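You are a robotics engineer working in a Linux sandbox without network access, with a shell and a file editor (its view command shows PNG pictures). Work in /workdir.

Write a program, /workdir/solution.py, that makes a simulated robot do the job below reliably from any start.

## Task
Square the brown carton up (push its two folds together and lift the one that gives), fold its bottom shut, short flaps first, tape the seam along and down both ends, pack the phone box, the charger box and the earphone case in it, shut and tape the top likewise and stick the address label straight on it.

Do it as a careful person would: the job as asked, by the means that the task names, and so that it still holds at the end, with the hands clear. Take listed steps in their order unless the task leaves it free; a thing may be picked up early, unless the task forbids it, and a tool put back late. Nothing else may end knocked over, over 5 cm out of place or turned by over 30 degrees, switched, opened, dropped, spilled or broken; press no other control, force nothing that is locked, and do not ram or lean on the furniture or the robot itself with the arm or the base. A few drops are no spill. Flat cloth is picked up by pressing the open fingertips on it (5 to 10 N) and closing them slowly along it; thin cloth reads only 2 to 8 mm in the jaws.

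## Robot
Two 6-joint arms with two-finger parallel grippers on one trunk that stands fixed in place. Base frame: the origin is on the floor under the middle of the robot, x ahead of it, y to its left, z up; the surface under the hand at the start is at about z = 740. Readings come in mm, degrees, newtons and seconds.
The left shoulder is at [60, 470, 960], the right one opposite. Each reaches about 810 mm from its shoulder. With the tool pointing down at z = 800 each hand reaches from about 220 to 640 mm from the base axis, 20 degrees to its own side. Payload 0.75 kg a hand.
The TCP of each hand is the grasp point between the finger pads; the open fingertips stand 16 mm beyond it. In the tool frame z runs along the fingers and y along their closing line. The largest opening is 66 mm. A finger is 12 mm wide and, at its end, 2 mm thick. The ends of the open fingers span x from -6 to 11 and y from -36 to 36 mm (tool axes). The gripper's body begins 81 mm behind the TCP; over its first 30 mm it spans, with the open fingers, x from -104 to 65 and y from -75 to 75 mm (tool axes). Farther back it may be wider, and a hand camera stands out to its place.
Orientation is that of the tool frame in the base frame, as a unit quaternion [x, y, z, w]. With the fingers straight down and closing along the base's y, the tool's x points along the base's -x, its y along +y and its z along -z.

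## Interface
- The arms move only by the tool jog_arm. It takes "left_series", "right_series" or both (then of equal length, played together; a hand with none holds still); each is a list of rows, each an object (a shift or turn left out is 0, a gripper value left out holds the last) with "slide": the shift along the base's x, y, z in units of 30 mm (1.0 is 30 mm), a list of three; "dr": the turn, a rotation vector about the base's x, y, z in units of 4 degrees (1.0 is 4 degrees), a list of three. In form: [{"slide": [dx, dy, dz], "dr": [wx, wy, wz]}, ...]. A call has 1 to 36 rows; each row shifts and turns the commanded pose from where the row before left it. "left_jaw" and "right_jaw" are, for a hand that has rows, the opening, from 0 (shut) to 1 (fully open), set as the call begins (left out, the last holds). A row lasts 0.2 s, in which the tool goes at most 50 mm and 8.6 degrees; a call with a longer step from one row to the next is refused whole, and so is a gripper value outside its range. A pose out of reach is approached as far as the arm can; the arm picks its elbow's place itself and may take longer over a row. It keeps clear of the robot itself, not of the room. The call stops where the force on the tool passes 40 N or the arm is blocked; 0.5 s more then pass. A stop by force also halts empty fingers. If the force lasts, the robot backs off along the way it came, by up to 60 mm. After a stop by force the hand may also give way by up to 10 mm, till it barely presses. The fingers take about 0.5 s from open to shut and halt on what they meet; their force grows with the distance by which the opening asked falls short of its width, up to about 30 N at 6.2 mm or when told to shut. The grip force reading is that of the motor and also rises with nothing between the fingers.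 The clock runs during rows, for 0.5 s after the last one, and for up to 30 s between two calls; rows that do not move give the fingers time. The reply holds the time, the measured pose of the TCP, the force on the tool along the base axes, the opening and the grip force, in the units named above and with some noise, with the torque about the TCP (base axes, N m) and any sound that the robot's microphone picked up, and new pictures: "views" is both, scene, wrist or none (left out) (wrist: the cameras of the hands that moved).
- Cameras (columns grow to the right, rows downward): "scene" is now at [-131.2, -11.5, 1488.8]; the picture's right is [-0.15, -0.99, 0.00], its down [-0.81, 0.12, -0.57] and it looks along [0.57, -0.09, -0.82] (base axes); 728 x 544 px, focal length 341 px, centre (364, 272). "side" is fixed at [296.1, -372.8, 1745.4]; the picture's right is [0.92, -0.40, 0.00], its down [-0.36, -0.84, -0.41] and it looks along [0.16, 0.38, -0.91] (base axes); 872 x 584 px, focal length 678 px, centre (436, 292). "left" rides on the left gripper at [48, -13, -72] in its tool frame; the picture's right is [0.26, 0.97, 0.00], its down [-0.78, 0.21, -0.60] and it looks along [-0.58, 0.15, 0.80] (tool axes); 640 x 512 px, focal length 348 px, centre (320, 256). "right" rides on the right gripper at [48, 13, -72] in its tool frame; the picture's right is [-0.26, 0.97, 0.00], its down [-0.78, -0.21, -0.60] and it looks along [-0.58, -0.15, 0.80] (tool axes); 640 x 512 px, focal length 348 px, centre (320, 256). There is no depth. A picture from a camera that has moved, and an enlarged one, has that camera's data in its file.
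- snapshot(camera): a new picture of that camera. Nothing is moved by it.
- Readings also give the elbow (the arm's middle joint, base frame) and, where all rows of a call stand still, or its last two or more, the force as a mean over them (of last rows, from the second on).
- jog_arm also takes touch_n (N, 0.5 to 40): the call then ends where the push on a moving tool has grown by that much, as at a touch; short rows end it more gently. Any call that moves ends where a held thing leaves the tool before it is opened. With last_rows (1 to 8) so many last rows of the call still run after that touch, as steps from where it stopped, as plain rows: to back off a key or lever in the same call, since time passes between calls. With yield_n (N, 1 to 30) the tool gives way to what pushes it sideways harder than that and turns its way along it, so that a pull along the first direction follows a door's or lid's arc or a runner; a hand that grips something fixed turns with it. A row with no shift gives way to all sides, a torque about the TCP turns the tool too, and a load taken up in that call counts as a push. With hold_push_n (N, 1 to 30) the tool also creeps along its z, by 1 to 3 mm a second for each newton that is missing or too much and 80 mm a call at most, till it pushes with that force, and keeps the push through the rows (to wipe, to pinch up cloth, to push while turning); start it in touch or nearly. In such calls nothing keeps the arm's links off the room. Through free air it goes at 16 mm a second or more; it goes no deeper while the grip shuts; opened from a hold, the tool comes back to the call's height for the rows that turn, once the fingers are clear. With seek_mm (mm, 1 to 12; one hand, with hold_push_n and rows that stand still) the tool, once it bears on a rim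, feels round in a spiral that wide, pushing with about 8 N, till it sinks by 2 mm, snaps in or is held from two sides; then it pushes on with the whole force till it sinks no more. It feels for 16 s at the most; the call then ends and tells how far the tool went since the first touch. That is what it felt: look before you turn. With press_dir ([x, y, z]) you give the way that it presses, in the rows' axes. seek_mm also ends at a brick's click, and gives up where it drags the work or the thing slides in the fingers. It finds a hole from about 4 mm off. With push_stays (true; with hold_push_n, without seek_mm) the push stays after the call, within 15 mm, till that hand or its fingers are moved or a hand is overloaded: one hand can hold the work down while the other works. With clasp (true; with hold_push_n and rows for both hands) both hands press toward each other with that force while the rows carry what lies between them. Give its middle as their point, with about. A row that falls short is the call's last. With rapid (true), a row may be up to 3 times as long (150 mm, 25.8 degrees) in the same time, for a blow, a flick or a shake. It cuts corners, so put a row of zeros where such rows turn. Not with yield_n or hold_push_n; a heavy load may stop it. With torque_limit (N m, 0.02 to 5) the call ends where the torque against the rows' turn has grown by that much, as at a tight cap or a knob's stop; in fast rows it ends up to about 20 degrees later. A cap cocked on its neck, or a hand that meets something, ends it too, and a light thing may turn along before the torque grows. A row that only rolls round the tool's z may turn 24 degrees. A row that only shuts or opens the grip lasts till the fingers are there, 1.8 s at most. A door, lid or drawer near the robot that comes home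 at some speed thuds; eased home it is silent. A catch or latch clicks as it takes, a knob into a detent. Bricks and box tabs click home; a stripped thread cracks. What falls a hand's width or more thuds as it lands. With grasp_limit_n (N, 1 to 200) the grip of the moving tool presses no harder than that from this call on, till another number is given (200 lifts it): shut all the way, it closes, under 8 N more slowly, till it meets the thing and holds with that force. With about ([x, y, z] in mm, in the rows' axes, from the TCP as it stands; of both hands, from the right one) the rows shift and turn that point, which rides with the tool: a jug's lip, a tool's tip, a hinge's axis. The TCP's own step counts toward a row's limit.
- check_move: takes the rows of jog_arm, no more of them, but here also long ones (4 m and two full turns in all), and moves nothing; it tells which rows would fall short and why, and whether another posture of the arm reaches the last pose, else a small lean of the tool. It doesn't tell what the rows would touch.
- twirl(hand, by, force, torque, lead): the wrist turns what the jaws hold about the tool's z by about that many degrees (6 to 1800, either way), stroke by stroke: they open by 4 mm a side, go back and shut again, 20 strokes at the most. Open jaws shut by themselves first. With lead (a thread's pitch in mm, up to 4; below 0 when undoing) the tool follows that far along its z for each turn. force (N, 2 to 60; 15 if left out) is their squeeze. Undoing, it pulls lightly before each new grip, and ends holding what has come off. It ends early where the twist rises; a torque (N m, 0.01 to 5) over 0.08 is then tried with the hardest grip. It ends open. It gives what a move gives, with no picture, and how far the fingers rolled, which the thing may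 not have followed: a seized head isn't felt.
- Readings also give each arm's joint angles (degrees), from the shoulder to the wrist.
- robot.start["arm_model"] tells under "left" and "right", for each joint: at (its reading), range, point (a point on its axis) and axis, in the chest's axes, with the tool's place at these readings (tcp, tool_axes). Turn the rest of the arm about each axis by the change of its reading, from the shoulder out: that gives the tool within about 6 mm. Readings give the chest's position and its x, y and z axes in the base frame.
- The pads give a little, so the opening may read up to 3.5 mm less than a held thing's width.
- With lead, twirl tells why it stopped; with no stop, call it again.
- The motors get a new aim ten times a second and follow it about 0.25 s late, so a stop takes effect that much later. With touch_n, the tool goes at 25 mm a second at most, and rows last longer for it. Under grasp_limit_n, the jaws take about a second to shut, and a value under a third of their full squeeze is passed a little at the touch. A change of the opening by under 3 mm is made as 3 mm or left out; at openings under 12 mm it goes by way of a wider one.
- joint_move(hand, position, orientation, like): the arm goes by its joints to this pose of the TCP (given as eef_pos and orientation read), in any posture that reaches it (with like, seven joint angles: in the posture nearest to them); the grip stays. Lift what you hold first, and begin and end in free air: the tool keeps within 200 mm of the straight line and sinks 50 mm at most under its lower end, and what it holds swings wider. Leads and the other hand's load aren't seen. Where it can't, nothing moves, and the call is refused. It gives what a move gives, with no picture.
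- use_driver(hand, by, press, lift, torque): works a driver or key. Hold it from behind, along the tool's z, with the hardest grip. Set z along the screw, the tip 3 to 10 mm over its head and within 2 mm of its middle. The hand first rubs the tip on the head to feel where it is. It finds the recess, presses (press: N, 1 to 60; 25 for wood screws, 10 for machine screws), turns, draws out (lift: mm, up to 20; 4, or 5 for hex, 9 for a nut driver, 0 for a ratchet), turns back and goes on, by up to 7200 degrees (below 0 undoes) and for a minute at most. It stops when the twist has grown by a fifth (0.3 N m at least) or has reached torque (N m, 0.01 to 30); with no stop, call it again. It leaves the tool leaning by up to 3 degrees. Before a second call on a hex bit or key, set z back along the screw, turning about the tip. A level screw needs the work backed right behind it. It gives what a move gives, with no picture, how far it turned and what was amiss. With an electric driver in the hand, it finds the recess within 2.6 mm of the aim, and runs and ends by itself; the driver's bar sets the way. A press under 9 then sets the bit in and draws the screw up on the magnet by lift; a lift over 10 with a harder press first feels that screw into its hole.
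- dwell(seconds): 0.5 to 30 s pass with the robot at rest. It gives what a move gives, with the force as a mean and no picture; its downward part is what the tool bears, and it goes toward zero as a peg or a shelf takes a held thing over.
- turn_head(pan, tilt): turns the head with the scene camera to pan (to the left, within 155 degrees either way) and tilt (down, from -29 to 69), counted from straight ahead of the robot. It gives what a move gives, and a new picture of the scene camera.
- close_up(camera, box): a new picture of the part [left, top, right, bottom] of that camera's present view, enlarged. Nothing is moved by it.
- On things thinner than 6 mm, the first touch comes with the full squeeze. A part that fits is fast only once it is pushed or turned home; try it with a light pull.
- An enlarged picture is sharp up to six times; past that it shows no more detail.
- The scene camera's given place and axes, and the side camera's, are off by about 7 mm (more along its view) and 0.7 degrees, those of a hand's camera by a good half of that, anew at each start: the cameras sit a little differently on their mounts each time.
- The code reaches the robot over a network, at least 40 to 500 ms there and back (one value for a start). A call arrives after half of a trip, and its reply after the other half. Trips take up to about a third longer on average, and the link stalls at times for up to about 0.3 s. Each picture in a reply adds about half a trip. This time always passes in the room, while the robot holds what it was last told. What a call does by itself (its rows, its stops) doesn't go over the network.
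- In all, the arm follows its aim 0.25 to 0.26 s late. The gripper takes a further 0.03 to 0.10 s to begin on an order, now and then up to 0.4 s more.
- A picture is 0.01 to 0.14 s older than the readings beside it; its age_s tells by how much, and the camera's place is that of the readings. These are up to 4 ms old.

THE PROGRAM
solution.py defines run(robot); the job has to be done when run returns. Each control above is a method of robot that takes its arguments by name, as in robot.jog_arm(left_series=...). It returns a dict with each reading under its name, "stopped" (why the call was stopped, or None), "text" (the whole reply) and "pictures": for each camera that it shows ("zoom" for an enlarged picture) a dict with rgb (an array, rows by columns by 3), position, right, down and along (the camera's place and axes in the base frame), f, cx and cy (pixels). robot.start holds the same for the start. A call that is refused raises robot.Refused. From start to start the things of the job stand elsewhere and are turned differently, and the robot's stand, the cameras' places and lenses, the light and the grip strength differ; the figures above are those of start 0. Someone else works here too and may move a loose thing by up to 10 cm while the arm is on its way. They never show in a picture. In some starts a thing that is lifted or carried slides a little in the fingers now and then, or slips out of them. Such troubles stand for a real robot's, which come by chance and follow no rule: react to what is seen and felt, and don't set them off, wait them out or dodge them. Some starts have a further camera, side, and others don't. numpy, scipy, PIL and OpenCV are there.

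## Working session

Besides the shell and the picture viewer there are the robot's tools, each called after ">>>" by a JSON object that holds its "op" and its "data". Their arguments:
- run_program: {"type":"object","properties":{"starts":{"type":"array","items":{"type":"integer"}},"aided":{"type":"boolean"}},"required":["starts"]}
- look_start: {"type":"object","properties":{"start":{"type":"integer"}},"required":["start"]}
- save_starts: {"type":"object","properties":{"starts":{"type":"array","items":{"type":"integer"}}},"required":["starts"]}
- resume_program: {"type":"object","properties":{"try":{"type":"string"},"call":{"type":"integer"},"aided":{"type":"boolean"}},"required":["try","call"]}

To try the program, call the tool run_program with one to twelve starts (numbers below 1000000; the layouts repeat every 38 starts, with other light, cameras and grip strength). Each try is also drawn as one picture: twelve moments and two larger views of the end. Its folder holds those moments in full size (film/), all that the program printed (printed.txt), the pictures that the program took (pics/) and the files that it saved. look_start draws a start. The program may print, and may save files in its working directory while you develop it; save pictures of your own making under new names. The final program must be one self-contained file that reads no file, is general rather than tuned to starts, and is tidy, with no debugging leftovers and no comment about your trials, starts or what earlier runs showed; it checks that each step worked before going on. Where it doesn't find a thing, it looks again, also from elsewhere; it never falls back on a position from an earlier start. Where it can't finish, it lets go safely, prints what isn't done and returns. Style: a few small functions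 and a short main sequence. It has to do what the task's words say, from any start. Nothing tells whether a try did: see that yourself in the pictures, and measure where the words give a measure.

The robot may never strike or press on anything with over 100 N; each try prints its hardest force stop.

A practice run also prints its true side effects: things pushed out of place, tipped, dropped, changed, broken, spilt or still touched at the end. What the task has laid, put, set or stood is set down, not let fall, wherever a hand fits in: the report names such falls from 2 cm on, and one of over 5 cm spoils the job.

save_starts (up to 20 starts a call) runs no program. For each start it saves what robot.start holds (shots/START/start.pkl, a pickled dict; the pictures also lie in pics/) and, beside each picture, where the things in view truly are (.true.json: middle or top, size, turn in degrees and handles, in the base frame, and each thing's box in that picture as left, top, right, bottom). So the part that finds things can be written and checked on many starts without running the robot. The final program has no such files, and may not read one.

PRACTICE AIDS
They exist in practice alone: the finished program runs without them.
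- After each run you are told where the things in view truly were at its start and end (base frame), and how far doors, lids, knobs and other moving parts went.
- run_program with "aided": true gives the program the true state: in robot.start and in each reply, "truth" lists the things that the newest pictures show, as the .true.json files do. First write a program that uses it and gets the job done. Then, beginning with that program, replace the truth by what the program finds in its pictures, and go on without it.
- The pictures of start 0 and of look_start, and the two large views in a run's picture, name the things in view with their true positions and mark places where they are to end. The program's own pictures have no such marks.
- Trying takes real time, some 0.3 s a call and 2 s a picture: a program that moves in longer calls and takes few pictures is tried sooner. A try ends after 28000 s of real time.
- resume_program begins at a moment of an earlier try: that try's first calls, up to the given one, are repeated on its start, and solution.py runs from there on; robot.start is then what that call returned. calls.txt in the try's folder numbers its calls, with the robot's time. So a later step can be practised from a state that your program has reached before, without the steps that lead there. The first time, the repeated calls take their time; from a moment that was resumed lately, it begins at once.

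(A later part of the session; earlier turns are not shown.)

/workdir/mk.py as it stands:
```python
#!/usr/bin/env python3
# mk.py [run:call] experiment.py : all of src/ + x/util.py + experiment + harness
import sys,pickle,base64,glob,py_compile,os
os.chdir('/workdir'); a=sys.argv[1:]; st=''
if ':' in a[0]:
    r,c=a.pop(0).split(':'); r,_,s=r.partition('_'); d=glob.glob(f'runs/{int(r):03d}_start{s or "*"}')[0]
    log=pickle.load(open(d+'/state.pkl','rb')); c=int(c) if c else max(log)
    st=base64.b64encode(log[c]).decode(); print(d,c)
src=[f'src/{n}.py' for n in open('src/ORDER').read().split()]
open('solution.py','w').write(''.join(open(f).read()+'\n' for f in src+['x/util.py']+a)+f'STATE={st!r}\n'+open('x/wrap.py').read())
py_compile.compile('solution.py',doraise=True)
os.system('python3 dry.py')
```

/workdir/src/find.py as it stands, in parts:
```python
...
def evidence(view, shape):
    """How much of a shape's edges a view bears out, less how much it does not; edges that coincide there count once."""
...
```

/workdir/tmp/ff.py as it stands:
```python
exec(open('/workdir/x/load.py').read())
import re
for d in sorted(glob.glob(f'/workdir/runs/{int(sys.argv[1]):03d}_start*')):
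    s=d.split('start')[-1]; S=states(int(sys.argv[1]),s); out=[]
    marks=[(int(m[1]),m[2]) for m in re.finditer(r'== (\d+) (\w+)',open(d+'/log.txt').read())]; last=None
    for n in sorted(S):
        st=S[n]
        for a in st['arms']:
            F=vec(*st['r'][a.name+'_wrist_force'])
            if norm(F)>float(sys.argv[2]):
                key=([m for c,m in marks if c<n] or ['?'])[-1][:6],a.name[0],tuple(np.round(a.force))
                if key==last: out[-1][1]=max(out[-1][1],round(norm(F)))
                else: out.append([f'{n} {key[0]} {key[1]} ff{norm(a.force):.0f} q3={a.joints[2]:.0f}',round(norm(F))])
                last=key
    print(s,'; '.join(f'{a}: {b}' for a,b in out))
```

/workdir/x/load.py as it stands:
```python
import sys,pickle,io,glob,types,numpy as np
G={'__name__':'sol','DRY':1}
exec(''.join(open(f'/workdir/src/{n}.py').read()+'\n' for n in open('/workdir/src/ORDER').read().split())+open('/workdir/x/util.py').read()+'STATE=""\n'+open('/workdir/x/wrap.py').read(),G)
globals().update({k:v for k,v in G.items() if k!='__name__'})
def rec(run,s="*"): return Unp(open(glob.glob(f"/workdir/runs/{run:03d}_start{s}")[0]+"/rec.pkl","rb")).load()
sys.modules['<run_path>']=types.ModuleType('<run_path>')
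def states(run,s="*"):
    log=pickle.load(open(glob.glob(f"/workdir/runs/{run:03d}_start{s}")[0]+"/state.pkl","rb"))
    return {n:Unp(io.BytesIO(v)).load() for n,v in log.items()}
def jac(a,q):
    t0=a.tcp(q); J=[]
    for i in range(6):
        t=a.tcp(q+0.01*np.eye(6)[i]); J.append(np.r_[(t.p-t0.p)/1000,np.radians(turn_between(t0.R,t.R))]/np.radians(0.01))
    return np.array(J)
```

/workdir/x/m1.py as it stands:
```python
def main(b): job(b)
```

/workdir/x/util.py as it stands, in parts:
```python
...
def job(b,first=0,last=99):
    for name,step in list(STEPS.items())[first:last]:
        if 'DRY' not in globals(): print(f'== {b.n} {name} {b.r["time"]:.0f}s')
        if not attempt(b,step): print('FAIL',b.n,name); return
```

```bash
cd /workdir
./mk.py x/m1.py
```

```text
dry 25 ok 363 (r spread_long_flaps 101/36/163)
```

>>> {"op": "run_program", "data": {"starts": [4,8,35,28], "aided": true}}

```text
start 4: the program ran to its end; ended at 1466 s after 623 calls; force stops 0; side effects: none; picture: runs/125_start4/film.png
truly, at the start (base frame, mm): brown carton middle [435.0, -110.0, 742.0], turned -86.0 degrees; phone box middle [349.0, 200.0, 757.0], turned -137.0 degrees; brown carton inside top [393.0, -113.0, 818.0], turned -86.0 degrees; charger box middle [480.0, 216.0, 757.0], turned -115.0 degrees; earphone case middle [480.0, 74.0, 752.0], turned 12.0 degrees; address label middle [616.0, 122.0, 815.0], turned -87.0 degrees; brown carton left bottom flap middle [351.0, -81.0, 748.0], turned to 0.0 degrees (shut 90.0, open 0.0); white test lead middle [430.0, 389.0, 742.0]; brown carton front bottom flap middle [349.0, -116.0, 742.0], turned to 0.0 degrees (shut 90.0, open 0.0); yellow test lead middle [325.0, 386.0, 743.0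]; brown carton left wall middle [433.0, -75.0, 748.0], turned to 2.0 degrees (shut 90.0, open 0.0); brown carton back bottom flap middle [360.0, -266.0, 751.0], turned to 0.0 degrees (shut 90.0, open 0.0); label feeder middle [642.0, 123.0, 777.0], turned -87.0 degrees; brown carton left top flap middle [515.0, -69.0, 748.0], turned to 0.0 degrees (shut 90.0, open 0.0); brown carton back wall middle [446.0, -259.0, 751.0], turned to 178.0 degrees (shut 90.0, open 0.0); brown carton front top flap middle [521.0, -103.0, 742.0], turned to 0.0 degrees (shut 90.0, open 0.0)
truly, at the end (base frame, mm): brown carton middle [316.0, -192.0, 790.0], turned 148.0 degrees; phone box middle [402.0, -105.0, 764.0], turned -35.0 degrees; brown carton inside top [357.0, -127.0, 748.0], turned 148.0 degrees; charger box middle [349.0, -167.0, 763.0], turned -122.0 degrees; earphone case middle [374.0, -104.0, 793.0], turned 57.0 degrees; address label middle [336.0, -147.0, 840.0], turned -122.0 degrees; yellow banana plug middle [303.0, 533.0, 746.0], turned 0.0 degrees; yellow banana plug middle [347.0, 533.0, 746.0], turned 0.0 degrees; white usb plug middle [408.0, 531.0, 744.0], turned 0.0 degrees; yellow test lead middle [325.0, 386.0, 743.0]; white usb plug middle [452.0, 531.0, 744.0], turned 0.0 degrees; blue tape gun middle [488.0, -458.0, 769.0], turned 13.0 degrees; white test lead middle [430.0, 389.0, 742.0]; brown carton front top flap middle [336.0, -160.0, 838.0], turned to 90.3 degrees (shut 90.0, open 0.0)
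truly, parts that move: brown carton left bottom flap turns from 90 (shut) to 0 (open) degrees: 0 at the start, 0 to 151.5 on the way, 89.7 at the end; brown carton front bottom flap turns from 90 (shut) to 0 (open) degrees: 0 at the start, -8.1 to 90.4 on the way, 90 at the end; brown carton left wall turns from 90 (shut) to 0 (open) degrees: 2 at the start, 2 to 134 on the way, 87.4 at the end; brown carton back bottom flap turns from 90 (shut) to 0 (open) degrees: 0 at the start, -19.6 to 90.5 on the way, 90 at the end; brown carton left top flap turns from 90 (shut) to 0 (open) degrees: 0 at the start, 0 to 132.9 on the way, 90 at the end; brown carton back wall turns from 90 (shut) to 0 (open) degrees: 178 at the start, 46 to 178 on the way, 92.6 at the end; brown carton front top flap turns from 90 (shut) to 0 (open) degrees: 0 at the start, -62.5 to 90.4 on the way, 90.3 at the end; brown carton back top flap turns from 90 (shut) to 0 (open) degrees: 0 at the start, -59.3 to 90.4 on the way, 90.3 at the end
622 box [357 -125] 148 3 [83 91 93 89] 31 e [2 0] 0 th 87 [-12 1 3 -1]
label [-3 2 0]

start 8: the program ran to its end; ended at 1933 s after 831 calls; force stops 0; side effects: none; picture: runs/125_start8/film.png
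truly, at the start (base frame, mm): brown carton middle [512.0, -218.0, 742.0], turned -83.0 degrees; phone box middle [405.0, -26.0, 757.0], turned -9.0 degrees; brown carton inside top [470.0, -223.0, 818.0], turned -83.0 degrees; charger box middle [395.0, 120.0, 757.0], turned 35.0 degrees; earphone case middle [499.0, 131.0, 752.0], turned 18.0 degrees; address label middle [558.0, 1.0, 815.0], turned -78.0 degrees; brown carton left bottom flap middle [426.0, -193.0, 748.0], turned to 0.0 degrees (shut 90.0, open 0.0); yellow test lead middle [375.0, 287.0, 743.0]; brown carton front bottom flap middle [426.0, -228.0, 742.0], turned to 0.0 degrees (shut 90.0, open 0.0); label feeder middle [583.0, 7.0, 777.0], turned -78.0 degrees; brown carton back bottom flap middle [444.0, -377.0, 751.0], turned to 0.0 degrees (shut 90.0, open 0.0); white test lead middle [480.0, 289.0, 742.0]; brown carton left wall middle [507.0, -183.0, 748.0], turned to 2.0 degrees (shut 90.0, open 0.0); brown carton back wall middle [529.0, -367.0, 751.0], turned to 178.0 degrees (shut 90.0, open 0.0); brown carton left top flap middle [589.0, -173.0, 748.0], turned to 0.0 degrees (shut 90.0, open 0.0); brown carton front top flap middle [597.0, -208.0, 742.0], turned to 0.0 degrees (shut 90.0, open 0.0)
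truly, at the end (base frame, mm): brown carton middle [294.0, -203.0, 790.0], turned 148.0 degrees; phone box middle [369.0, -126.0, 764.0], turned -33.0 degrees; brown carton inside top [335.0, -139.0, 748.0], turned 148.0 degrees; charger box middle [300.0, -181.0, 770.0], turned -30.0 degrees; earphone case middle [352.0, -118.0, 793.0], turned -122.0 degrees; address label middle [310.0, -159.0, 840.0], turned -124.0 degrees; yellow banana plug middle [353.0, 434.0, 746.0], turned 0.0 degrees; yellow banana plug middle [397.0, 434.0, 746.0], turned 0.0 degrees; white usb plug middle [458.0, 432.0, 744.0], turned 0.0 degrees; blue tape gun middle [493.0, -588.0, 769.0], turned -3.0 degrees; white usb plug middle [502.0, 431.0, 744.0], turned 0.0 degrees; yellow test lead middle [375.0, 287.0, 743.0]; brown carton front top flap middle [314.0, -171.0, 838.0], turned to 90.3 degrees (shut 90.0, open 0.0); brown carton left top flap middle [394.0, -178.0, 834.0], turned to 90.0 degrees (shut 90.0, open 0.0)
truly, parts that move: brown carton left bottom flap turns from 90 (shut) to 0 (open) degrees: 0 at the start, -0.2 to 150.6 on the way, 89.7 at the end; brown carton front bottom flap turns from 90 (shut) to 0 (open) degrees: 0 at the start, -5.1 to 90.4 on the way, 90 at the end; brown carton back bottom flap turns from 90 (shut) to 0 (open) degrees: 0 at the start, -20.2 to 90.4 on the way, 90 at the end; brown carton left wall turns from 90 (shut) to 0 (open) degrees: 2 at the start, 2 to 133.3 on the way, 87.4 at the end; brown carton back wall turns from 90 (shut) to 0 (open) degrees: 178 at the start, 46.7 to 178 on the way, 92.6 at the end; brown carton left top flap turns from 90 (shut) to 0 (open) degrees: 0 at the start, -0.6 to 133 on the way, 90 at the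 end; brown carton front top flap turns from 90 (shut) to 0 (open) degrees: 0 at the start, -60.1 to 90.4 on the way, 90.3 at the end; brown carton back top flap turns from 90 (shut) to 0 (open) degrees: 0 at the start, -58.7 to 90.4 on the way, 90.3 at the end
RETRY 201 the flat carton does not slide line_flat_up:1162 < square_up:1169
RETRY 271 the flat carton does not slide line_flat_up:1162 < square_up:1169
830 box [332 -137] 147 3 [80 86 89 86] 30 e [0 -1] -1 th 87 [-14 -5 -1 -5]
label [-7 2 -1]

start 35: the program ran to its end; ended at 1448 s after 561 calls; force stops 0; side effects: none; picture: runs/125_start35/film.png
truly, at the start (base frame, mm): brown carton middle [509.0, -182.0, 742.0], turned -70.0 degrees; phone box middle [354.0, 110.0, 757.0], turned -106.0 degrees; brown carton inside top [469.0, -196.0, 818.0], turned -70.0 degrees; charger box middle [555.0, 18.0, 757.0], turned -12.0 degrees; earphone case middle [452.0, -16.0, 752.0], turned -83.0 degrees; address label middle [653.0, 78.0, 815.0], turned -72.0 degrees; brown carton front bottom flap middle [428.0, -212.0, 742.0], turned to 0.0 degrees (shut 90.0, open 0.0); brown carton left bottom flap middle [419.0, -177.0, 748.0], turned to 0.0 degrees (shut 90.0, open 0.0); brown carton back bottom flap middle [479.0, -352.0, 751.0], turned to 0.0 degrees (shut 90.0, open 0.0); brown carton left wall middle [497.0, -149.0, 748.0], turned to 2.0 degrees (shut 90.0, open 0.0); brown carton back wall middle [560.0, -323.0, 751.0], turned to 178.0 degrees (shut 90.0, open 0.0); brown carton left top flap middle [574.0, -121.0, 748.0], turned to 0.0 degrees (shut 90.0, open 0.0); brown carton front top flap middle [590.0, -152.0, 742.0], turned to 0.0 degrees (shut 90.0, open 0.0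); brown carton back top flap middle [641.0, -293.0, 751.0], turned to 0.0 degrees (shut 90.0, open 0.0); yellow test lead middle [375.0, 336.0, 743.0]; blue tape gun middle [534.0, -552.0, 769.0], turned -6.0 degrees
truly, at the end (base frame, mm): brown carton middle [322.0, -141.0, 790.0], turned 135.0 degrees; phone box middle [416.0, -81.0, 764.0], turned 136.0 degrees; brown carton inside top [376.0, -86.0, 748.0], turned 135.0 degrees; charger box middle [555.0, 18.0, 757.0], turned -12.0 degrees; earphone case middle [447.0, 54.0, 752.0], turned -94.0 degrees; address label middle [653.0, 78.0, 815.0], turned -72.0 degrees; yellow banana plug middle [353.0, 483.0, 746.0], turned 0.0 degrees; yellow banana plug middle [397.0, 483.0, 746.0], turned 0.0 degrees; white usb plug middle [458.0, 481.0, 744.0], turned 0.0 degrees; yellow test lead middle [375.0, 336.0, 743.0]; white usb plug middle [502.0, 481.0, 744.0], turned 0.0 degrees; brown carton front top flap middle [308.0, -155.0, 871.0], turned to -31.8 degrees (shut 90.0, open 0.0); blue tape gun middle [545.0, -556.0, 769.0], turned -5.0 degrees; white test lead middle [480.0, 339.0, 742.0]; brown carton left top flap middle [453.0, -163.0, 872.0], turned to 0.0 degrees (shut 90.0, open 0.0)
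truly, parts that move: brown carton front bottom flap turns from 90 (shut) to 0 (open) degrees: 0 at the start, -1.5 to 90.4 on the way, 90.3 at the end; brown carton left bottom flap turns from 90 (shut) to 0 (open) degrees: 0 at the start, 0 to 151.8 on the way, 89.9 at the end; brown carton back bottom flap turns from 90 (shut) to 0 (open) degrees: 0 at the start, -18.9 to 90.5 on the way, 90.2 at the end; brown carton left wall turns from 90 (shut) to 0 (open) degrees: 2 at the start, 2 to 135 on the way, 87.4 at the end; brown carton back wall turns from 90 (shut) to 0 (open) degrees: 178 at the start, 45 to 178 on the way, 92.6 at the end; brown carton left top flap turns from 90 (shut) to 0 (open) degrees: 0 at the start, 0 to 0 on the way, 0 at the end; brown carton front top flap turns from 90 (shut) to 0 (open) degrees: 0 at the start, -62.8 to 2.6 on the way, -31.8 at the end; brown carton back top flap turns from 90 (shut) to 0 (open) degrees: 0 at the start, -58.7 to 2 on the way, -30.1 at the end
RETRY 534 the charger box is nowhere to be seen make_sure:950 < find:958 < _find:2114 < pack:1382
RETRY 546 the charger box is nowhere to be seen make_sure:950 < find:958 < _find:2114 < pack:1382
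RETRY 558 the charger box is nowhere to be seen make_sure:950 < find:958 < _find:2114 < pack:1382
FAIL 561 pack the goods
  558 at l [280 519 1065] lag [0 1 -5] [4 1 2] 66 r [275 -518 1059] lag [5 -2 1] [6 -1 5] 66
FAIL 561 pack the goods

start 28: the program ran to its end; ended at 869 s after 306 calls; force stops 0; side effects: none; picture: runs/125_start28/film.png
truly, at the start (base frame, mm): brown carton middle [353.0, -135.0, 742.0], turned -77.0 degrees; phone box middle [362.0, 214.0, 757.0], turned 176.0 degrees; brown carton inside top [312.0, -144.0, 818.0], turned -77.0 degrees; charger box middle [518.0, 89.0, 757.0], turned 166.0 degrees; earphone case middle [521.0, -24.0, 752.0], turned -119.0 degrees; address label middle [617.0, 109.0, 815.0], turned -72.0 degrees; brown carton left wall middle [345.0, -100.0, 748.0], turned to 2.0 degrees (shut 90.0, open 0.0); brown carton back wall middle [386.0, -281.0, 751.0], turned to 178.0 degrees (shut 90.0, open 0.0); brown carton front top flap middle [437.0, -116.0, 742.0], turned to 0.0 degrees (shut 90.0, open 0.0); brown carton left top flap middle [426.0, -82.0, 748.0], turned to 0.0 degrees (shut 90.0, open 0.0); brown carton back top flap middle [470.0, -262.0, 751.0], turned to 0.0 degrees (shut 90.0, open 0.0); brown carton front bottom flap middle [269.0, -154.0, 742.0], turned to 0.0 degrees (shut 90.0, open 0.0); brown carton left bottom flap middle [265.0, -119.0, 748.0], turned to 0.0 degrees (shut 90.0, open 0.0); brown carton back bottom flap middle [302.0, -300.0, 751.0], turned to 0.0 degrees (shut 90.0, open 0.0); blue tape gun middle [492.0, -484.0, 769.0], turned 8.0 degrees; yellow test lead middle [325.0, 387.0, 743.0]
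truly, at the end (base frame, mm): brown carton middle [429.0, -52.0, 864.0], turned 135.0 degrees; phone box middle [362.0, 214.0, 757.0], turned 176.0 degrees; brown carton inside top [375.0, -107.0, 906.0], turned 135.0 degrees; charger box middle [501.0, 80.0, 757.0], turned -136.0 degrees; earphone case middle [564.0, -127.0, 752.0], turned -180.0 degrees; address label middle [617.0, 109.0, 815.0], turned -72.0 degrees; yellow banana plug middle [303.0, 534.0, 746.0], turned 0.0 degrees; yellow banana plug middle [347.0, 534.0, 746.0], turned 0.0 degrees; white usb plug middle [408.0, 532.0, 744.0], turned 0.0 degrees; yellow test lead middle [325.0, 387.0, 743.0]; white usb plug middle [452.0, 531.0, 744.0], turned 0.0 degrees; white test lead middle [430.0, 389.0, 742.0]; brown carton back bottom flap middle [338.0, -135.0, 935.0], turned to 53.4 degrees (shut 90.0, open 0.0); brown carton back wall middle [317.0, -157.0, 864.0], turned to 92.6 degrees (shut 90.0, open 0.0); brown carton left bottom flap middle [427.0, -155.0, 907.0], turned to 91.6 degrees (shut 90.0, open 0.0); blue tape gun middle [413.0, -274.0, 767.0], turned 29.0 degrees
truly, parts that move: brown carton left wall turns from 90 (shut) to 0 (open) degrees: 2 at the start, 2 to 135 on the way, 87.4 at the end; brown carton back wall turns from 90 (shut) to 0 (open) degrees: 178 at the start, 45 to 178 on the way, 92.6 at the end; brown carton front top flap turns from 90 (shut) to 0 (open) degrees: 0 at the start, -1.5 to 3 on the way, 0 at the end; brown carton left top flap turns from 90 (shut) to 0 (open) degrees: 0 at the start, -0.1 to 1.5 on the way, 1.4 at the end; brown carton back top flap turns from 90 (shut) to 0 (open) degrees: 0 at the start, -2.1 to 2.9 on the way, 1.1 at the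 end; brown carton front bottom flap turns from 90 (shut) to 0 (open) degrees: 0 at the start, -8.2 to 90.4 on the way, 53.3 at the end; brown carton left bottom flap turns from 90 (shut) to 0 (open) degrees: 0 at the start, 0 to 150.9 on the way, 91.6 at the end; brown carton back bottom flap turns from 90 (shut) to 0 (open) degrees: 0 at the start, -19.5 to 90.5 on the way, 53.4 at the end
STOP 243 stopped in row 27 (right hand): the held thing left the tool; the commanded pose is now the measured one
RETRY 243 stopped in row 27 (right hand): the held thing left the tool move:326 < tape_seam:1799 < seal:1841
RETRY 272 the tape gun is nowhere to be seen make_sure:950 < find:958 < _find:2114 < take_gun:1633 < tape_seam:1796 < seal:1841
RETRY 302 the tape gun is nowhere to be seen make_sure:950 < find:958 < _find:2114 < take_gun:1633 < tape_seam:1796 < seal:1841
FAIL 306 shut and tape its bottom
  302 at l [334 -61 917] lag [-1 -3 1] [1 0 20] 66 r [284 -522 1067] lag [-4 2 -7] [6 -1 5] 66
FAIL 306 shut and tape its bottom
```

```bash
cd /workdir; cat > lg.sh <<'E'
#!/bin/bash
# lg.sh run start [from-regex] [to-regex]
f=$(ls -d /workdir/runs/$1_start$2)/log.txt
sed -n "/${3:-.}/,/${4:-NEVER}/p" $f | grep -v "^  [0-9]* \[" | cut -c1-150
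E
chmod +x lg.sh; ./lg.sh 125 28 'confirm tape' | head -8; ./lg.sh 125 8 'square the' 'shut and' ; ./lg.sh 125 35 'square the' 'tube';  ./lg.sh 125 35 'pack the'
```

```text
233 confirm tape r True [-1 0 0] 40
  241 gripped r [457 -508 754] lag [-1 0 -1] [6 -2 -2] 22
TEXT 243 heard: thud
STOP 243 stopped in row 27 (right hand): the held thing left the tool; the commanded pose is now the measured one
Trouble: stopped in row 27 (right hand): the held thing left the tool; the commanded pose is now the measured one
RETRY 243 stopped in row 27 (right hand): the held thing left the tool move:326 < tape_seam:1799 < seal:1841
  243 at l [337 -62 921] lag [0 0 0] [0 0 4] 66 r [499 -289 960] lag [0 0 0] [1 -1 2] 0
248 box [372 -106] 135 -3 [96 54 94 54] 49 e [1 1] 0 th 87 [1 0 2 0]
== 57 square the carton up 107s
59 confirm char l True [0 -1 0] 59
64 confirm char l False [-57 35 -2] 8
69 confirm char l True [0 -1 0] 57
74 confirm char l True [0 -1 0] 56
89 confirm earp l True [1 -1 2] 45
91 confirm earp l True [0 -1 2] 38
112 confirm phon l True [1 0 0] 62
116 confirm phon l True [0 0 0] 50
144 flat [412 -223] 79 36 e [-1 -1] 0
152 flat [409 -222] 79 37 e [-1 -1] 0
162 flat [408 -222] 79 38 e [0 -1] 0
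172 flat [406 -222] 79 37 e [-1 -1] 0
182 flat [406 -222] 80 38 e [0 0] 0
192 flat [404 -221] 79 37 e [-1 -1] 0
201 flat [403 -221] 79 37 e [0 -1] 0
Trouble: the flat carton does not slide
RETRY 201 the flat carton does not slide line_flat_up:1162 < square_up:1169
  201 at l [273 520 1061] lag [7 0 -1] [6 1 3] 0 r [274 -521 1066] lag [6 1 -6] [0 0 -4] 0
205 flat [403 -221] 79 38 e [0 -1] 0
215 flat [401 -220] 79 39 e [0 0] 0
225 flat [400 -217] 78 38 e [-1 -1] 0
233 flat [397 -218] 79 38 e [0 -1] 0
242 flat [396 -218] 80 37 e [-1 -1] 0
251 flat [396 -217] 80 38 e [0 -1] 0
261 flat [395 -217] 80 37 e [1 -1] 0
271 flat [393 -216] 80 39 e [0 -1] 0
Trouble: the flat carton does not slide
RETRY 271 the flat carton does not slide line_flat_up:1162 < square_up:1169
  271 at l [281 520 1061] lag [-1 0 -1] [7 0 3] 0 r [274 -517 1067] lag [6 -3 -7] [4 1 -3] 0
275 flat [393 -216] 80 39 e [0 -1] 0
285 flat [392 -216] 80 38 e [0 -1] 0
295 flat [392 -216] 81 37 e [1 -1] 0
305 flat [391 -215] 81 37 e [-1 -1] 0
315 flat [379 -192] 90 38 e [1 0] 0
340 tube [382 -124] 91 85 37 true 85
357 box [389 -121] 137 -10 [-1 -6 1 -2] 40 e [1 -2] 0 th 80 [-1 -1 1 -2]
== 357 shut and tape its bottom 848s
== 57 square the carton up 112s
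59 confirm phon l True [0 0 1] 51
64 confirm phon l True [0 1 1] 45
79 confirm char l True [0 2 1] 46
84 confirm char l True [0 2 0] 40
92 confirm char l True [0 2 0] 48
94 confirm char l True [0 3 0] 38
104 confirm char l True [0 2 0] 46
109 confirm char l True [0 2 0] 38
119 confirm char l True [0 2 0] 50
122 confirm char l True [0 3 0] 39
132 confirm char l True [0 2 1] 48
134 confirm char l True [0 2 0] 45
141 confirm char l True [0 2 0] 49
143 confirm char l True [0 2 0] 41
150 confirm char l True [0 2 1] 49
152 confirm char l True [0 3 0] 41
170 flat [461 -221] 100 39 e [1 1] 1
180 flat [379 -191] 91 40 e [2 0] 0
182 confirm char l True [0 2 1] 45
187 confirm char l True [0 2 0] 41
197 confirm char l True [0 2 1] 50
200 confirm char l True [0 3 0] 39
208 confirm char l True [0 2 0] 49
213 confirm char l True [0 3 0] 41
222 confirm char l True [0 2 0] 48
225 confirm char l True [0 3 0] 40
232 confirm char l True [0 2 1] 47
236 confirm char l True [0 2 0] 41
243 confirm char l True [0 2 0] 46
245 confirm char l True [0 3 0] 38
253 confirm char l True [0 2 0] 45
258 confirm char l True [0 3 0] 44
266 confirm char l True [0 2 0] 46
268 confirm char l True [0 3 0] 42
298 tube [394 -120] 89 92 39 true 92
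== 504 pack the goods 1289s
507 confirm phon l True [-2 0 0] 44
512 confirm phon l True [-2 0 1] 38
  521 0 phone [-18 11 875] tilt 4 box [1 -1] [0 -32 0 -30] lag [1 1 0] 57
  522 in phone [-27 35 771] tilt 14 box [1 -1] [0 -32 0 -30] lag [-2 1 -3] 57
  524 out phone [-27 32 764] tilt 0 box [2 3] [0 -32 0 -30] lag [-1 2 -1] 66
526 box [378 -83] 136 3 [2 -32 1 -31] 46 e [2 0] 1 th 87 [2 -1 1 0]
Trouble: the charger box is nowhere to be seen
RETRY 534 the charger box is nowhere to be seen make_sure:950 < find:958 < _find:2114 < pack:1382
  534 at l [281 520 1064] lag [-1 0 -4] [3 0 1] 66 r [276 -517 1058] lag [4 -3 2] [6 0 5] 66
538 box [378 -83] 136 3 [2 -30 1 -31] 43 e [2 -1] 1 th 87 [2 2 1 0]
Trouble: the charger box is nowhere to be seen
RETRY 546 the charger box is nowhere to be seen make_sure:950 < find:958 < _find:2114 < pack:1382
  546 at l [281 520 1064] lag [-1 0 -4] [3 1 2] 66 r [275 -518 1059] lag [5 -2 1] [6 -1 4] 66
550 box [378 -83] 136 3 [-1 -32 1 -31] 46 e [2 -1] 1 th 87 [-1 -1 1 -1]
Trouble: the charger box is nowhere to be seen
RETRY 558 the charger box is nowhere to be seen make_sure:950 < find:958 < _find:2114 < pack:1382
  558 at l [280 519 1065] lag [0 1 -5] [4 1 2] 66 r [275 -518 1059] lag [5 -2 1] [6 -1 5] 66
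FAIL 561 pack the goods
```

View /workdir/runs/125_start28/film.png

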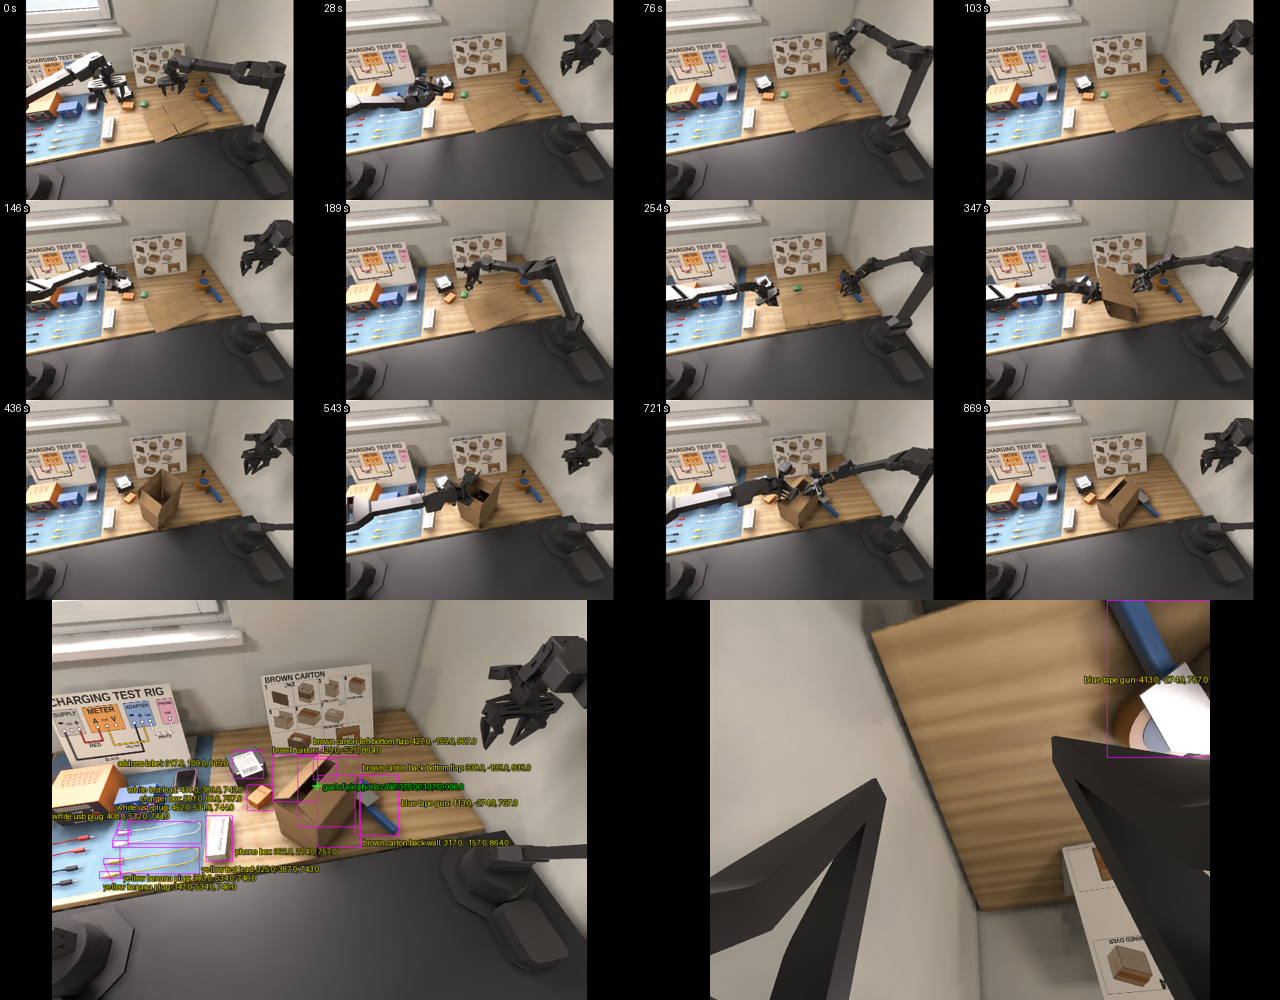

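```bash
cd /workdir; wc -l src/*
```

```text
    1 src/ORDER
  418 src/core.py
  233 src/find.py
  205 src/flaps.py
   27 src/flip.py
  209 src/goods.py
   58 src/job.py
   97 src/label.py
  114 src/scene.py
  252 src/sight.py
  159 src/square.py
  248 src/tape.py
 2021 total
```

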